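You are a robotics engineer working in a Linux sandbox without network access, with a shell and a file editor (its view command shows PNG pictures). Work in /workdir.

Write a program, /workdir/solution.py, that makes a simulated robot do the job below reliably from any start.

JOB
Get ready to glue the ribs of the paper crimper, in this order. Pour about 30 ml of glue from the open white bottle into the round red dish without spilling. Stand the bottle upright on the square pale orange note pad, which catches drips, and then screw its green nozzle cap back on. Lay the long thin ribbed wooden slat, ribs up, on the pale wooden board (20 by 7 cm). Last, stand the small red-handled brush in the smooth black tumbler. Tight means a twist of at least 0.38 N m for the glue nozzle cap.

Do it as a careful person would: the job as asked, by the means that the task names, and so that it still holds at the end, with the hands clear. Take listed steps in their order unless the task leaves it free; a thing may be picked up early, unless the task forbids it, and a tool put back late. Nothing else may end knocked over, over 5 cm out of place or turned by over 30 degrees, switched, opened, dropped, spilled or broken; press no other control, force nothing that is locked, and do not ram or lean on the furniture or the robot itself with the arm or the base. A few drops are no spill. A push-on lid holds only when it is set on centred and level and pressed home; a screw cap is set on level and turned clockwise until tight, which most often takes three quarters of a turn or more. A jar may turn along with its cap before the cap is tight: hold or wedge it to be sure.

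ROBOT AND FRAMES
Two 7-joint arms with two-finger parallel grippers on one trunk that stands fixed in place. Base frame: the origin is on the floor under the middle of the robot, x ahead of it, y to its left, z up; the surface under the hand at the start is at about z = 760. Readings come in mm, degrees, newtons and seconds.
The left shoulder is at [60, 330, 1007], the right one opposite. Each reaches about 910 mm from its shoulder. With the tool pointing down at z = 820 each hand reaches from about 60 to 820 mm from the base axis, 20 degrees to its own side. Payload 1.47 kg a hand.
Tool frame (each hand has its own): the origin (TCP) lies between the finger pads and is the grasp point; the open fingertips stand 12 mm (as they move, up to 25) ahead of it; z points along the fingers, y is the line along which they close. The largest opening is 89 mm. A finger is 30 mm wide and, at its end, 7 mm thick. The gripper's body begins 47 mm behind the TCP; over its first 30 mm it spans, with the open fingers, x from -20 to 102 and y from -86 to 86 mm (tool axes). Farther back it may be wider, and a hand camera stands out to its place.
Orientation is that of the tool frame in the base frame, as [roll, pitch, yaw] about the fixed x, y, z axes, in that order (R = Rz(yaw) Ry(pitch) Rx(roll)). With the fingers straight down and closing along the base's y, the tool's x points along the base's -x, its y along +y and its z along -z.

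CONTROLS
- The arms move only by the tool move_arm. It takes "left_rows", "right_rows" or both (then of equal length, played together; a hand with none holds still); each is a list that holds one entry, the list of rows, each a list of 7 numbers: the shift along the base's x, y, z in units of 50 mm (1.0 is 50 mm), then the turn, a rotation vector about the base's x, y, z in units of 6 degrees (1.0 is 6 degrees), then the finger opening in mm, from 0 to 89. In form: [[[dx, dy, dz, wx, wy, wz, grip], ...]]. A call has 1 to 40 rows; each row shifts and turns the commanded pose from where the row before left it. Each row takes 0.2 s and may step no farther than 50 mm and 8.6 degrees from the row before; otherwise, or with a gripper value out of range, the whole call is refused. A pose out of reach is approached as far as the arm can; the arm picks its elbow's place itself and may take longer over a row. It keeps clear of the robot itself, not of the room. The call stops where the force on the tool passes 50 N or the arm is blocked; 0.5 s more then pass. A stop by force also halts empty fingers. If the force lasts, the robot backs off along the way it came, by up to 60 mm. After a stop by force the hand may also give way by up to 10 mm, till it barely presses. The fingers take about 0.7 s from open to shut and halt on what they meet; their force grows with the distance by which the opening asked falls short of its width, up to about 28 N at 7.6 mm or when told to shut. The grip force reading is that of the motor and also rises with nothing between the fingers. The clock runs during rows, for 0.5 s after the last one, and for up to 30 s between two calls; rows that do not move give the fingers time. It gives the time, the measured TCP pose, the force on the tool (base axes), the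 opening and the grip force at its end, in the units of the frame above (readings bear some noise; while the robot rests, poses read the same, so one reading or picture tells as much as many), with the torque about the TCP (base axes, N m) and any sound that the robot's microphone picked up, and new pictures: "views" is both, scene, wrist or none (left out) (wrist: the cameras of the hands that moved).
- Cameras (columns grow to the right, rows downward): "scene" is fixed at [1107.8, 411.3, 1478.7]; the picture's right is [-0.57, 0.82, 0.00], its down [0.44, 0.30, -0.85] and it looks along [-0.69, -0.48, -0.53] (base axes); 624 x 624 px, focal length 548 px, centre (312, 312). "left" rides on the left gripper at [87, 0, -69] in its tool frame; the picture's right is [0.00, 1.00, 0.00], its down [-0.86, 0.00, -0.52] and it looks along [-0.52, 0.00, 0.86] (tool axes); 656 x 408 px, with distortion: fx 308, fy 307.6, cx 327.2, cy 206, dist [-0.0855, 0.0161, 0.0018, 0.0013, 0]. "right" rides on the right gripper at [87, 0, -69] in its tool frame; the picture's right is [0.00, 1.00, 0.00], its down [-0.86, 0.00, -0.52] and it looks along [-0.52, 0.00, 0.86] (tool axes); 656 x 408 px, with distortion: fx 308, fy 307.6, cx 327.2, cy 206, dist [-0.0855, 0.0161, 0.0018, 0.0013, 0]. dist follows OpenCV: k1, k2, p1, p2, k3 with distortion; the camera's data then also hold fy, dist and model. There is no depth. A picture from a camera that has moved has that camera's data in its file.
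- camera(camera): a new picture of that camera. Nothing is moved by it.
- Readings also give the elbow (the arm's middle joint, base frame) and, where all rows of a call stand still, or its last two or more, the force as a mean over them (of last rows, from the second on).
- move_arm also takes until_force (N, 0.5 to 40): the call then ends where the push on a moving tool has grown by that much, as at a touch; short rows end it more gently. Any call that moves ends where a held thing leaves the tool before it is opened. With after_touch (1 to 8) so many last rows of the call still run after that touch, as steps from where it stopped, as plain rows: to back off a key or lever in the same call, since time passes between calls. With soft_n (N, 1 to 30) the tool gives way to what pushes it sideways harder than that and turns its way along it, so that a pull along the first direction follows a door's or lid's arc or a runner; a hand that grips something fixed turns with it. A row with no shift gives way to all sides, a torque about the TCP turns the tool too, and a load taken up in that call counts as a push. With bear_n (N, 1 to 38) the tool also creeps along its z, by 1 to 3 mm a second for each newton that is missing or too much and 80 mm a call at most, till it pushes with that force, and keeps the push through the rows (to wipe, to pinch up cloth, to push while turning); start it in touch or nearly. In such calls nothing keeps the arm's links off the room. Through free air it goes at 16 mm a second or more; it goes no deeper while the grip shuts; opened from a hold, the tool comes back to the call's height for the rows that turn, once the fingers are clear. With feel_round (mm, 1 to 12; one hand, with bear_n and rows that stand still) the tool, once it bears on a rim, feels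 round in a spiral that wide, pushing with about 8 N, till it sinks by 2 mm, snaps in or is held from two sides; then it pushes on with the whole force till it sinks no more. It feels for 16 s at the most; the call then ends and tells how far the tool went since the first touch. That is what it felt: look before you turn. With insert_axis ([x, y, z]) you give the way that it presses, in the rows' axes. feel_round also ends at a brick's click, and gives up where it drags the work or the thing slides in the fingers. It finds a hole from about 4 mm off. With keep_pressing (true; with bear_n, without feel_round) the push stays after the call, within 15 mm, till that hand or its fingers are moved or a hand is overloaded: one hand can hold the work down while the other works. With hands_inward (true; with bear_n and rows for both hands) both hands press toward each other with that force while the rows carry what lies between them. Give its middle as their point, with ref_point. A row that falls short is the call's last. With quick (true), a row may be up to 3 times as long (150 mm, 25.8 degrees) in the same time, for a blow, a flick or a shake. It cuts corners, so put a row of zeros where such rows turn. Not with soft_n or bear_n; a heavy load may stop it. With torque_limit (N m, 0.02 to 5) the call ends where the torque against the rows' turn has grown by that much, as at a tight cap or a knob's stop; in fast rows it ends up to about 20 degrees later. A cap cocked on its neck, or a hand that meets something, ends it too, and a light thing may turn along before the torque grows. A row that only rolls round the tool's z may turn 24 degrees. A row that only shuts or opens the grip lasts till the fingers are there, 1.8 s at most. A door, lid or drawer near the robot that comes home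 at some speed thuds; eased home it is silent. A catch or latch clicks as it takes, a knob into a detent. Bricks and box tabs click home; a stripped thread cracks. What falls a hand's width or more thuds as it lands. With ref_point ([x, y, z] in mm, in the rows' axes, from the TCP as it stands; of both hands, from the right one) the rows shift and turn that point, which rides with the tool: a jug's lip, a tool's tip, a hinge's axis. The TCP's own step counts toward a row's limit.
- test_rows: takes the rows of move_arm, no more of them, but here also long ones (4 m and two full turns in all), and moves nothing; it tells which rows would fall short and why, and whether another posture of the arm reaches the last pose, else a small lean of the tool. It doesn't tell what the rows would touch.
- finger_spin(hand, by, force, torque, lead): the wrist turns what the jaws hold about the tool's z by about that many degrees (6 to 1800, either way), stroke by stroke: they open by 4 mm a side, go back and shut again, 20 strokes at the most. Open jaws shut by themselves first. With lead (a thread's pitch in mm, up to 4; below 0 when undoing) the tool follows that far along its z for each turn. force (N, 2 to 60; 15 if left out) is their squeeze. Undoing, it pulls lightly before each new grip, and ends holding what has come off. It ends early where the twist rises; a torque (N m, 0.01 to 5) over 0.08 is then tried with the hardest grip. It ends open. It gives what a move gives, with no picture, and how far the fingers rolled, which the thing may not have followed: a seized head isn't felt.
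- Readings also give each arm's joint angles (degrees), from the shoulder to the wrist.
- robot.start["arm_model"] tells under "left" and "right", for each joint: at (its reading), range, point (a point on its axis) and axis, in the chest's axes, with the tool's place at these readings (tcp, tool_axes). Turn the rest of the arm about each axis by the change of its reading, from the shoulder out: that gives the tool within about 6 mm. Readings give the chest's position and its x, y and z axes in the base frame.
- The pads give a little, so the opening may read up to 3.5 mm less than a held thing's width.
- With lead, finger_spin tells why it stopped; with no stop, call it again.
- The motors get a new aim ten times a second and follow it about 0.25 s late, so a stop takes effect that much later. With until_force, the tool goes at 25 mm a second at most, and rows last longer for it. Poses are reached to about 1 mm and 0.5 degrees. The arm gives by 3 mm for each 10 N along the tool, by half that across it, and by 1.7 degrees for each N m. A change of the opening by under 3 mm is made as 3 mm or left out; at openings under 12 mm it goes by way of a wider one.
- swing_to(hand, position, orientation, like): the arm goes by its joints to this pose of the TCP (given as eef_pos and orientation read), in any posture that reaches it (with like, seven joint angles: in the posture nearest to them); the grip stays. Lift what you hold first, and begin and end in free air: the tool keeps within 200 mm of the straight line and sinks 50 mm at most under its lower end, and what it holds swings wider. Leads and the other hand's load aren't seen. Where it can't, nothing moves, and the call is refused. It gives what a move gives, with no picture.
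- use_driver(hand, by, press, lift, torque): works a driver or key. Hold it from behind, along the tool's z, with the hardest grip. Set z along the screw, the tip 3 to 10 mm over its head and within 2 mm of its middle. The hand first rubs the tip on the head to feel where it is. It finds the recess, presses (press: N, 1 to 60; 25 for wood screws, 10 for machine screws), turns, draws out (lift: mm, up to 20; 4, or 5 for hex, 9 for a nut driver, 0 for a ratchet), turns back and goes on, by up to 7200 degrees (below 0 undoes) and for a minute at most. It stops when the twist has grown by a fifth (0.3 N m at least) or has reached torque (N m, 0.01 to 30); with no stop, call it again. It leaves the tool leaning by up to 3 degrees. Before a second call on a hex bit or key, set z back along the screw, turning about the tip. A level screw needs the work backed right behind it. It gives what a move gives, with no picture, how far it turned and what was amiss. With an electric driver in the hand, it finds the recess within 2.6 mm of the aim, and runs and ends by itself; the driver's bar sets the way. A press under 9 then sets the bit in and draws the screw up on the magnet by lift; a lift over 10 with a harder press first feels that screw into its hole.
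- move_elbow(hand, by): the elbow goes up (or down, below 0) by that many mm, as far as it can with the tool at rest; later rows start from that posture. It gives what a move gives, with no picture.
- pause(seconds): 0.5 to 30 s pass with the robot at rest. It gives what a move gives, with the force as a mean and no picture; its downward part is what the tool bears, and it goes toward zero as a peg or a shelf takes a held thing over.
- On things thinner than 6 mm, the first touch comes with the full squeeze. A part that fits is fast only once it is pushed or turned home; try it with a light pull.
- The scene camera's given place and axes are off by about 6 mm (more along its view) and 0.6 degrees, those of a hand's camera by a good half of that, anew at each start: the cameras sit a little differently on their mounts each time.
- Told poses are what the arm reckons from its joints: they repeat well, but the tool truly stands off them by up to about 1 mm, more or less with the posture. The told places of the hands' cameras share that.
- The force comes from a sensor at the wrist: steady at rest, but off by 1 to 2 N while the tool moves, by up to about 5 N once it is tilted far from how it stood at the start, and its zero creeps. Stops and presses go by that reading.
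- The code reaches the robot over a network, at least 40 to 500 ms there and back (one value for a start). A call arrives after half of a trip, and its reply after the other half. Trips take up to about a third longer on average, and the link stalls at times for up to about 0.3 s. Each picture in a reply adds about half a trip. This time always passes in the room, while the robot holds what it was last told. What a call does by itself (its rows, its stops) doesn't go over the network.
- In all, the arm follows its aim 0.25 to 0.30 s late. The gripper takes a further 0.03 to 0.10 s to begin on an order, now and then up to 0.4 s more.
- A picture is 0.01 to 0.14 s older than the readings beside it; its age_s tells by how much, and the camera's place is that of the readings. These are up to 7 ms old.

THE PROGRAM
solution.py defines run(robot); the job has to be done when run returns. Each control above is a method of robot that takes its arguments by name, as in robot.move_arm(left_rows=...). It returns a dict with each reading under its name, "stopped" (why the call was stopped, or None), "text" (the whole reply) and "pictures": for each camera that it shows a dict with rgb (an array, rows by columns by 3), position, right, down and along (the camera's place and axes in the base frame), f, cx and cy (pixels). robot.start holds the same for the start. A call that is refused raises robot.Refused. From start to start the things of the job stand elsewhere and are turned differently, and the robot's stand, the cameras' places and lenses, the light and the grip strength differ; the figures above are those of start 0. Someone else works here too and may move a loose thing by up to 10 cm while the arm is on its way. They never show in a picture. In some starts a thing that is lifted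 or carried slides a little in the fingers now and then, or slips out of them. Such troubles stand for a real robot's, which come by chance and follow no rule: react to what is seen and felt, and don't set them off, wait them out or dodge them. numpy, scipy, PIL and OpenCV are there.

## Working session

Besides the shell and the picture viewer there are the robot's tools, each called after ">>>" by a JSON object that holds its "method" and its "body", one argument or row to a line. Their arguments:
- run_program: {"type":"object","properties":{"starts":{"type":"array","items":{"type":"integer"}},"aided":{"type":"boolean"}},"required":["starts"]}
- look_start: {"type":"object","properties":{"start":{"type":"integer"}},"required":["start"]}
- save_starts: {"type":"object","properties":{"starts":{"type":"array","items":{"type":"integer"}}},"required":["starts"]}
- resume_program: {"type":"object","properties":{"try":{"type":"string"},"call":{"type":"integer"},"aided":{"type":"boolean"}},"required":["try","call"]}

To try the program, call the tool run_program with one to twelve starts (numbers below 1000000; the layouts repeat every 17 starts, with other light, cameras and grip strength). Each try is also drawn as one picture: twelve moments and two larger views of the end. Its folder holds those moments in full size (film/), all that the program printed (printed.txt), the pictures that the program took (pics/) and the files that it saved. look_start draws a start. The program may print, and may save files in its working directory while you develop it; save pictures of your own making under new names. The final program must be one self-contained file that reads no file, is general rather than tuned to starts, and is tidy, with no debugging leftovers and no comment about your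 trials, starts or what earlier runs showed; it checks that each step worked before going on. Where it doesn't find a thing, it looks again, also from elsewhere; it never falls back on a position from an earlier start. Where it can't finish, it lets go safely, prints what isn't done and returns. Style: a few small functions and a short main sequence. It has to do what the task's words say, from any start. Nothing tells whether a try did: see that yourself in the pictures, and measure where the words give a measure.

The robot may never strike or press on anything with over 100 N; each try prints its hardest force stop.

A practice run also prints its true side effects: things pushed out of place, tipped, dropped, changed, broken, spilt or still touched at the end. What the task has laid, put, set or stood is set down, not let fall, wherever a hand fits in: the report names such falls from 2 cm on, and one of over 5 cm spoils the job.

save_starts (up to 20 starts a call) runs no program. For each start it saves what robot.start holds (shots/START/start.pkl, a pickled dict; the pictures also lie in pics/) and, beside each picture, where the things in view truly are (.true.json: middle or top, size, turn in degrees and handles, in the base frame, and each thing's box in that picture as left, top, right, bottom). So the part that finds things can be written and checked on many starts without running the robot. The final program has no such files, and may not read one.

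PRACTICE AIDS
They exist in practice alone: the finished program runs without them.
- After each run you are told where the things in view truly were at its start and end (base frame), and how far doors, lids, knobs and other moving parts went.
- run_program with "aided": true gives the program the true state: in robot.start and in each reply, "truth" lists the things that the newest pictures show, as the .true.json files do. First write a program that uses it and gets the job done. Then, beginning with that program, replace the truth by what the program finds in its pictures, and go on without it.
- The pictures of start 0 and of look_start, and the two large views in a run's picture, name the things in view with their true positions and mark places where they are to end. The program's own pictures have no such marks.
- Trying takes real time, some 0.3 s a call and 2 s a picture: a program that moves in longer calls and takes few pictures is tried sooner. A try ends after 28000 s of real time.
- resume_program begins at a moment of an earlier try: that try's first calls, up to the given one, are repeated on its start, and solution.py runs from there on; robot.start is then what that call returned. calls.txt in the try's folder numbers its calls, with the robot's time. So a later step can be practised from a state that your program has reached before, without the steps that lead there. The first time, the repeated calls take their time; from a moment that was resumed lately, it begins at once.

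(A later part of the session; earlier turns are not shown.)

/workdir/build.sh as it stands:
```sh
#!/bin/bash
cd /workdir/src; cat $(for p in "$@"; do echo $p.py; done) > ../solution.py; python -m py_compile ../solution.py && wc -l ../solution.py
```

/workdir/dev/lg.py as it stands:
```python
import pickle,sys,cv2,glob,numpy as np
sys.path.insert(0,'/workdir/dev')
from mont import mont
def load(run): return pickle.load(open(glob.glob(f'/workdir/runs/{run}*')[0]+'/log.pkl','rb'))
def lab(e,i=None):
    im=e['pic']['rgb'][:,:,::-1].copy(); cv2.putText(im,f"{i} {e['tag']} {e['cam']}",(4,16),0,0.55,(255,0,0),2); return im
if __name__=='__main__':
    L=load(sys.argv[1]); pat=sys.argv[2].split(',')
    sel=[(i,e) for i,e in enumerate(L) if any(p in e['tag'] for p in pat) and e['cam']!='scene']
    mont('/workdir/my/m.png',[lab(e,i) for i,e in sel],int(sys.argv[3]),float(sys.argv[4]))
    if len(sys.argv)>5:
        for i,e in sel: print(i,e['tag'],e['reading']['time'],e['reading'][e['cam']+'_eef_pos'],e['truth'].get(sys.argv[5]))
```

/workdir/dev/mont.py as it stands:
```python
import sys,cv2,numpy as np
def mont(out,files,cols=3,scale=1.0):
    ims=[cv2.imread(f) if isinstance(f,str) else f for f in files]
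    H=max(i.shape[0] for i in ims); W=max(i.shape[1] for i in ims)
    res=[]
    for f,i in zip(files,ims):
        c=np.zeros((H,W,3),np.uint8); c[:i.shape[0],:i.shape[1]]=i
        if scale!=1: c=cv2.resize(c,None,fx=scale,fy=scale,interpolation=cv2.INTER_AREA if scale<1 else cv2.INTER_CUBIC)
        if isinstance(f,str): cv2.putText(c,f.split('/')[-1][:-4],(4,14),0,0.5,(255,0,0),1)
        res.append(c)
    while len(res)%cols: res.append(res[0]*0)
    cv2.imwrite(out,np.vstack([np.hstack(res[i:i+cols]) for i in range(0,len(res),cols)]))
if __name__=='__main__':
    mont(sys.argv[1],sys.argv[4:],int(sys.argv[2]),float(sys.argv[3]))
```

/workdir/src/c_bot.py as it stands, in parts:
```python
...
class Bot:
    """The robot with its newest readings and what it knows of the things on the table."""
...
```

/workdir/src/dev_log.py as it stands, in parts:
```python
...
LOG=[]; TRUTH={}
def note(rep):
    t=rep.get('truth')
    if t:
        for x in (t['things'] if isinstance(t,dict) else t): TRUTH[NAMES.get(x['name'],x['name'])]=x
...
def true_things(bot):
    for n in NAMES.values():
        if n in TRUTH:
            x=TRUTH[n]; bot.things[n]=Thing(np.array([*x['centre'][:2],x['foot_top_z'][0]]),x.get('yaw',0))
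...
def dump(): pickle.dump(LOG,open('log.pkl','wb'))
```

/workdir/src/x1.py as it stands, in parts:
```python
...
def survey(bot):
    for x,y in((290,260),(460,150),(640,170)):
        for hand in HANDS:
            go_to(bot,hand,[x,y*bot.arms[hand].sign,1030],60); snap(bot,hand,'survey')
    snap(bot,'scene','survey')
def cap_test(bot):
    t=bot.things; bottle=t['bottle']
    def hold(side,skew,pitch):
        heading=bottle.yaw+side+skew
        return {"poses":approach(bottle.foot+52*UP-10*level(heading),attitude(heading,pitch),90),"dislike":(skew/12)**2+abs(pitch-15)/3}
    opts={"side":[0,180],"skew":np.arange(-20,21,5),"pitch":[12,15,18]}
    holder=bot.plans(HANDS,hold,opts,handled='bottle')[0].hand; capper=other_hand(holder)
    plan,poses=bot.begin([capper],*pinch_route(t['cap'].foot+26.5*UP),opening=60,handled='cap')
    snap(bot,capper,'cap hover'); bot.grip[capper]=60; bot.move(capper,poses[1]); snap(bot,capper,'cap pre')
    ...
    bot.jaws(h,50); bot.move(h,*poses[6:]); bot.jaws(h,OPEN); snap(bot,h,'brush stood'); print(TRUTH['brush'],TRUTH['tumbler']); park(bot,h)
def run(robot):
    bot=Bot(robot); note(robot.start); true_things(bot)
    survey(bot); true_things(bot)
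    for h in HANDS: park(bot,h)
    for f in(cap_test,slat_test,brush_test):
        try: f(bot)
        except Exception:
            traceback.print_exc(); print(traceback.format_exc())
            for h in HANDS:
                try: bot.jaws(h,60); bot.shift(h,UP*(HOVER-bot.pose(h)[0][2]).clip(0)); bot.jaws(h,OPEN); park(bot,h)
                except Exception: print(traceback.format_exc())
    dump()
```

View /workdir/my/m.png

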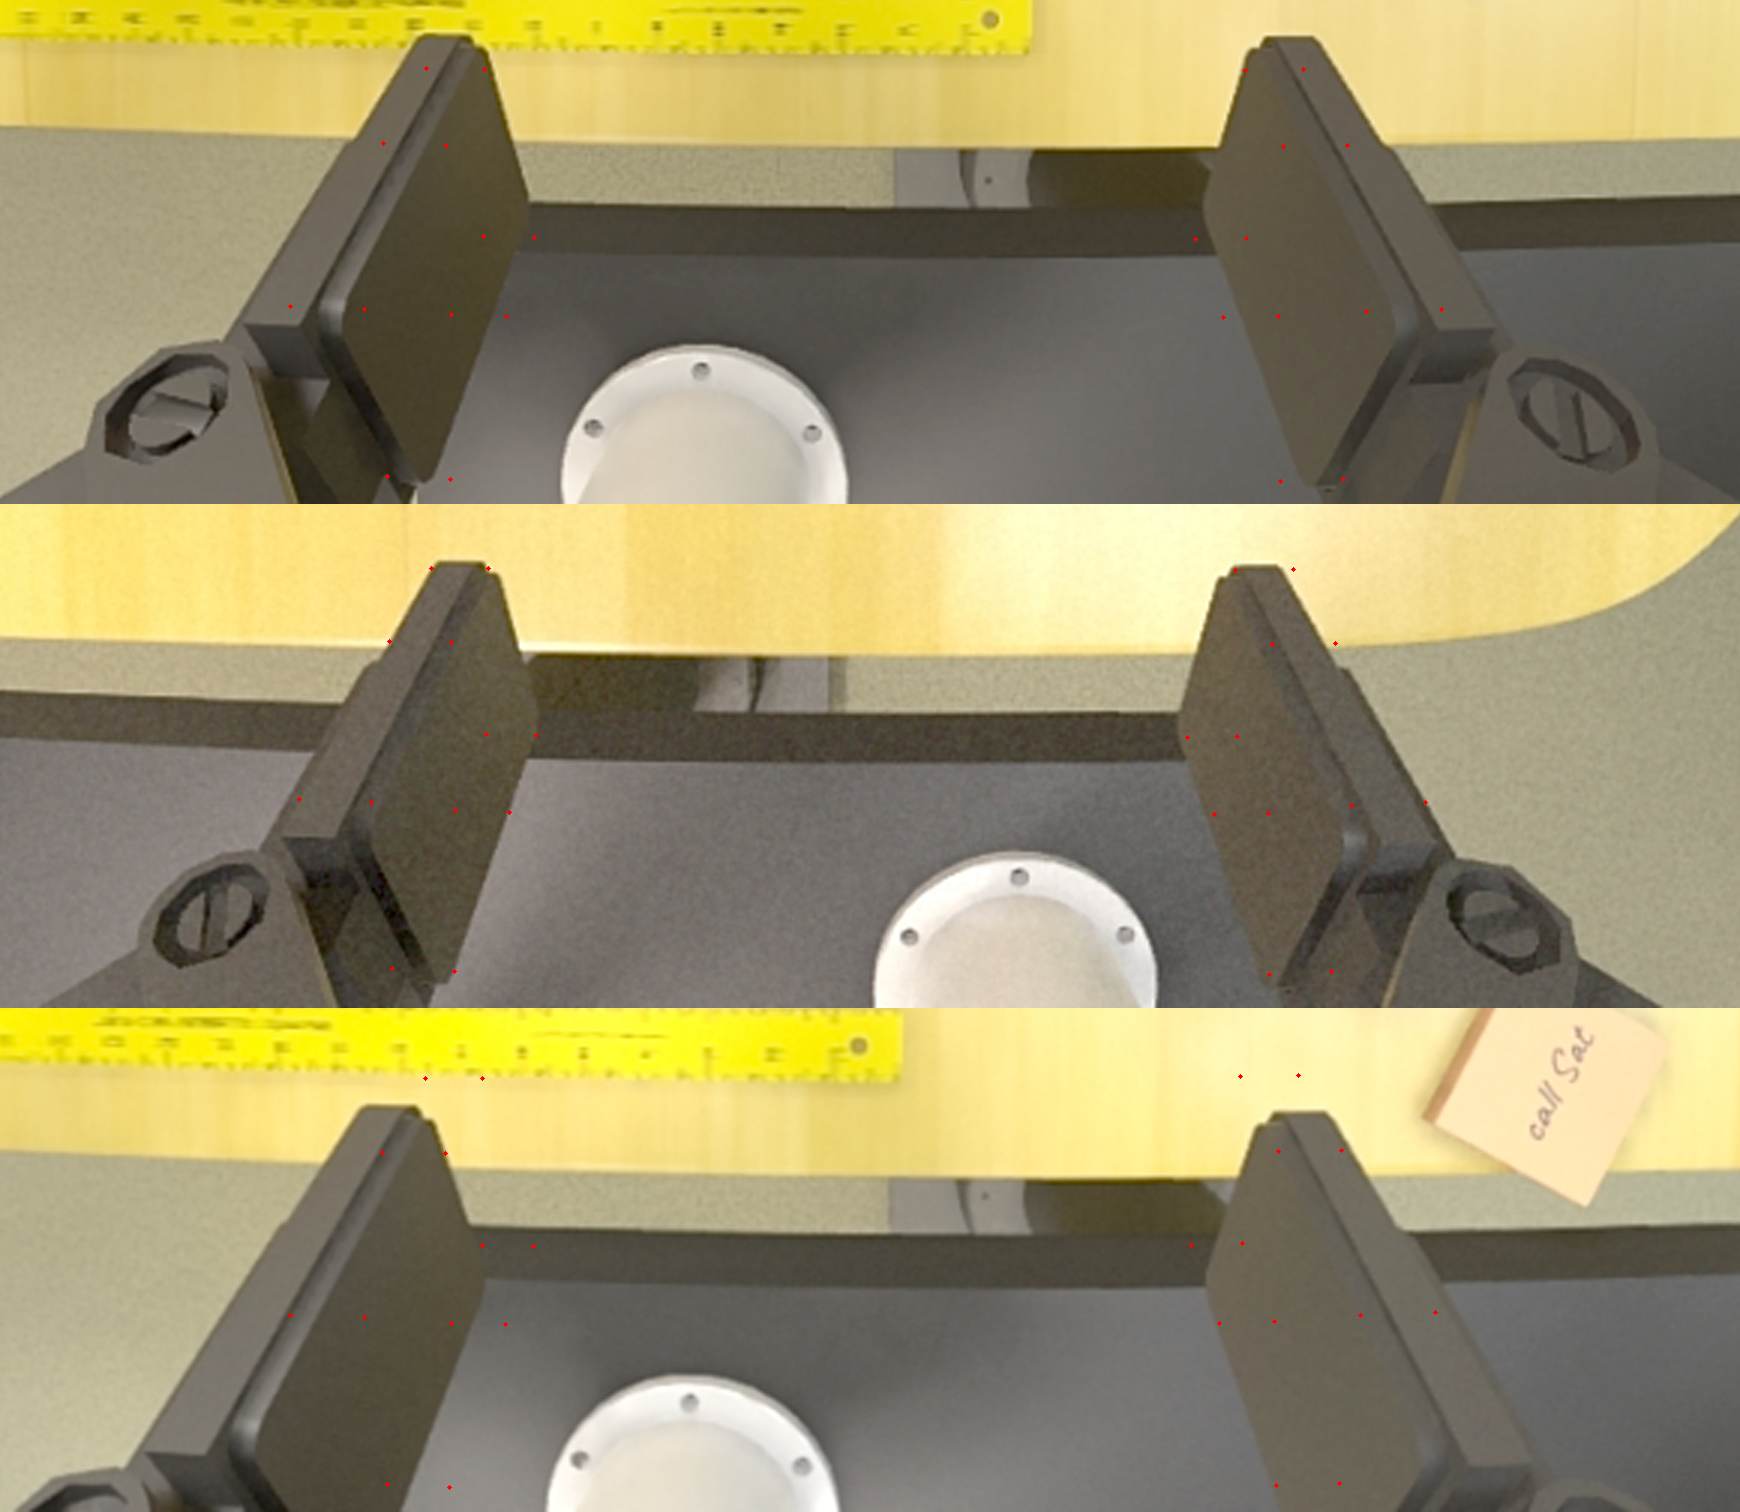

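```bash
cd /workdir; python - <<'E'
import pickle,numpy as np
from scipy.spatial.transform import Rotation as Rot
np.set_printoptions(precision=3,suppress=True)
for s in range(0,17,2):
    st=pickle.load(open(f'shots/{s}/start.pkl','rb'))
    for h in('left','right'):
        p=st['pictures'][h]; o=np.array(st[h+'_eef_pos']); R=Rot.from_euler('xyz',st[h+'_orientation'],degrees=True).as_matrix()
        print(s,h,R.T@(p['position']-o),R.T@p['along'],R.T@p['right'],p['f'],p['fy'],p['cx'],p['cy'],p['dist'],p['rgb'].shape)
    p=st['pictures']['scene']; print('   scene',p['position'],p['f'],p['rgb'].shape,[k for k in p])
import sys; sys.path.insert(0,'dev')
from lg import load
for e in load('006_start23')[:30]:
    h=e['cam']
    if h=='scene': continue
    p=e['pic']; o=np.array(e['reading'][h+'_eef_pos']); R=Rot.from_euler('xyz',e['reading'][h+'_orientation'],degrees=True).as_matrix()
    print(e['tag'],h,R.T@(p['position']-o),R.T@p['along'],p['age_s'])
E
```

```text
0 left [ 87.6     0.353 -68.6  ] [-0.517 -0.001  0.856] [-0.001  1.     0.   ] 308.0 307.6 327.2 206.0 [-0.086  0.016  0.002  0.001  0.   ] (408, 656, 3)
0 right [ 87.2     0.152 -71.1  ] [-0.517 -0.002  0.856] [-0.001  1.     0.001] 308.0 307.6 327.2 206.0 [-0.086  0.016  0.002  0.001  0.   ] (408, 656, 3)
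   scene [1107.8  411.3 1478.7] 548.3 (624, 624, 3) ['position', 'right', 'down', 'along', 'f', 'cx', 'cy', 'age_s', 'rgb']
2 left [ 85.699   0.529 -68.901] [-0.519  0.002  0.855] [ 0.001  1.    -0.001] 308.0 307.6 327.2 206.0 [-0.086  0.016  0.002  0.001  0.   ] (408, 656, 3)
2 right [ 86.1   0.2 -71. ] [-0.518  0.001  0.855] [ 0.001  1.    -0.   ] 308.0 307.6 327.2 206.0 [-0.086  0.016  0.002  0.001  0.   ] (408, 656, 3)
   scene [ 1055.9 -1245.   1984.1] 857.2 (624, 624, 3) ['position', 'right', 'down', 'along', 'f', 'cx', 'cy', 'age_s', 'rgb']
4 left [ 85.879   0.55  -69.15 ] [-0.516  0.002  0.857] [ 0.     1.    -0.002] 308.0 307.6 327.2 206.0 [-0.086  0.016  0.002  0.001  0.   ] (408, 656, 3)
4 right [ 86.476   0.3   -70.951] [-0.516  0.     0.857] [ 0.  1. -0.] 308.0 307.6 327.2 206.0 [-0.086  0.016  0.002  0.001  0.   ] (408, 656, 3)
   scene [ 992.6  169.3 1678.9] 667.1 (624, 624, 3) ['position', 'right', 'down', 'along', 'f', 'cx', 'cy', 'age_s', 'rgb']
6 left [ 86.8  -0.8 -68.9] [-0.516  0.001  0.857] [0.001 1.    0.   ] 308.0 307.6 327.2 206.0 [-0.086  0.016  0.002  0.001  0.   ] (408, 656, 3)
6 right [ 86.7  -0.4 -70.6] [-0.515  0.     0.857] [0.001 1.    0.   ] 308.0 307.6 327.2 206.0 [-0.086  0.016  0.002  0.001  0.   ] (408, 656, 3)
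   scene [1530.5  318.2 2228.5] 857.2 (624, 624, 3) ['position', 'right', 'down', 'along', 'f', 'cx', 'cy', 'age_s', 'rgb']
8 left [ 87.702  -0.294 -68.9  ] [-0.518  0.     0.855] [-0.001  1.    -0.001] 308.0 307.6 327.2 206.0 [-0.086  0.016  0.002  0.001  0.   ] (408, 656, 3)
8 right [ 86.879  -0.349 -70.853] [-0.518 -0.     0.855] [-0.001  1.    -0.   ] 308.0 307.6 327.2 206.0 [-0.086  0.016  0.002  0.001  0.   ] (408, 656, 3)
   scene [ 916.2 -720.5 1473.6] 599.7 (624, 624, 3) ['position', 'right', 'down', 'along', 'f', 'cx', 'cy', 'age_s', 'rgb']
10 left [ 86.805  -0.646 -68.8  ] [-0.517 -0.001  0.856] [-0.     1.     0.001] 308.0 307.6 327.2 206.0 [-0.086  0.016  0.002  0.001  0.   ] (408, 656, 3)
10 right [ 86.647   0.022 -70.598] [-0.517 -0.001  0.856] [0.    1.    0.002] 308.0 307.6 327.2 206.0 [-0.086  0.016  0.002  0.001  0.   ] (408, 656, 3)
   scene [ 895.5 -678.3 1528.8] 657.8 (624, 624, 3) ['position', 'right', 'down', 'along', 'f', 'cx', 'cy', 'age_s', 'rgb']
12 left [ 87.2   0.5 -68.8] [-0.517  0.001  0.856] [ 0.     1.    -0.001] 308.0 307.6 327.2 206.0 [-0.086  0.016  0.002  0.001  0.   ] (408, 656, 3)
12 right [ 87.2     0.276 -70.8  ] [-0.517  0.001  0.856] [ 0.001  1.    -0.001] 308.0 307.6 327.2 206.0 [-0.086  0.016  0.002  0.001  0.   ] (408, 656, 3)
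   scene [ 892.9 -521.9 1573.1] 575.2 (624, 624, 3) ['position', 'right', 'down', 'along', 'f', 'cx', 'cy', 'age_s', 'rgb']
14 left [ 86.578   0.803 -68.851] [-0.518  0.     0.855] [ 0.  1. -0.] 308.0 307.6 327.2 206.0 [-0.086  0.016  0.002  0.001  0.   ] (408, 656, 3)
14 right [ 86.477   0.223 -70.651] [-0.518  0.001  0.856] [ 0.002  1.    -0.   ] 308.0 307.6 327.2 206.0 [-0.086  0.016  0.002  0.001  0.   ] (408, 656, 3)
   scene [ 216.3  760.4 1508.5] 690.9 (624, 624, 3) ['position', 'right', 'down', 'along', 'f', 'cx', 'cy', 'age_s', 'rgb']
16 left [ 87.301  -0.448 -69.   ] [-0.518 -0.002  0.855] [-0.002  1.     0.001] 308.0 307.6 327.2 206.0 [-0.086  0.016  0.002  0.001  0.   ] (408, 656, 3)
16 right [ 86.877  -0.3   -70.552] [-0.518 -0.001  0.856] [-0.001  1.     0.   ] 308.0 307.6 327.2 206.0 [-0.086  0.016  0.002  0.001  0.   ] (408, 656, 3)
   scene [ 305.6 1180.2 1671. ] 857.2 (624, 624, 3) ['position', 'right', 'down', 'along', 'f', 'cx', 'cy', 'age_s', 'rgb']
survey left [ 87.073   0.231 -68.978] [-0.516  0.001  0.857] 0.056
survey right [ 87.884   0.221 -70.554] [-0.517  0.001  0.856] 0.044
survey left [ 87.444   0.12  -68.899] [-0.513 -0.002  0.858] 0.027
survey right [ 87.474   0.152 -70.475] [-0.516 -0.     0.856] 0.035
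survey left [ 87.356   0.573 -68.467] [-0.516 -0.     0.857] 0.051
survey right [ 87.848   0.328 -70.689] [-0.516 -0.001  0.857] 0.048
cap hover right [ 86.844   0.329 -70.748] [-0.516  0.001  0.856] 0.04
cap pre right [ 86.264   0.237 -70.45 ] [-0.517 -0.     0.856] 0.053
cap at right [ 86.778   0.206 -70.654] [-0.517  0.     0.856] 0.03
cap grip right [ 86.712   0.28  -70.754] [-0.516 -0.     0.856] 0.037
cap held right [ 86.913   0.558 -70.599] [-0.518  0.     0.856] 0.028
bottle hover left [ 86.081  -0.698 -68.694] [-0.516 -0.001  0.856] 0.048
bottle pre left [ 86.744  -0.552 -68.265] [-0.518  0.001  0.855] 0.045
bottle at left [ 86.543  -0.697 -67.944] [-0.518  0.001  0.855] 0.045
bottle grip left [ 86.445  -0.438 -68.398] [-0.517  0.     0.856] 0.029
neck high right [ 86.335   0.008 -70.851] [-0.517  0.     0.856] 0.05
neck near right [ 86.538   0.435 -70.747] [-0.518 -0.     0.855] 0.05
neck near left [ 86.42   -0.46  -68.492] [-0.517  0.     0.856] 0.043
neck start left [ 86.42   -0.46  -68.492] [-0.517  0.     0.856] 0.03
neck touch left [ 86.335  -0.541 -68.608] [-0.516  0.001  0.856] 0.034
neck touch right [ 86.37   -0.256 -70.754] [-0.518  0.     0.856] 0.048
stroke left [ 86.419  -0.74  -68.576] [-0.517  0.002  0.856] 0.045
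stroke left [ 86.461  -0.58  -68.459] [-0.517  0.001  0.856] 0.053
stroke left [ 86.509  -0.742 -68.548] [-0.517  0.     0.856] 0.048
capped left [ 86.347  -0.434 -68.37 ] [-0.517 -0.001  0.856] 0.032
capped right [ 86.724   0.345 -71.151] [-0.517  0.001  0.856] 0.046
capped far left [ 86.209  -0.302 -69.15 ] [-0.515  0.     0.857] 0.026
slat hover right [ 86.201   0.468 -71.001] [-0.517 -0.     0.856] 0.044
```

```bash
cd /workdir && python - <<'E'
s=open('src/x1.py').read()
i=s.index('def cap_test')
s=s[:i]+'''def run(robot):
    bot=Bot(robot); note(robot.start); true_things(bot)
    for c in('left','right'):
        LOG.append(dict(tag='start',cam=c,pic=robot.start['pictures'][c],truth={k:dict(v) for k,v in TRUTH.items()},reading={k:v for k,v in bot.reading.items() if k not in('pictures','truth','text','arm_model')}))
    survey(bot); dump()
'''
s=s.replace("((290,260),(460,150),(640,170))","((640,170),(480,150),(330,250))")
open('src/x2.py','w').write(s)
E
./build.sh a_geometry b_planner c_bot routes dev_log x2
```

```text
473 ../solution.py
```

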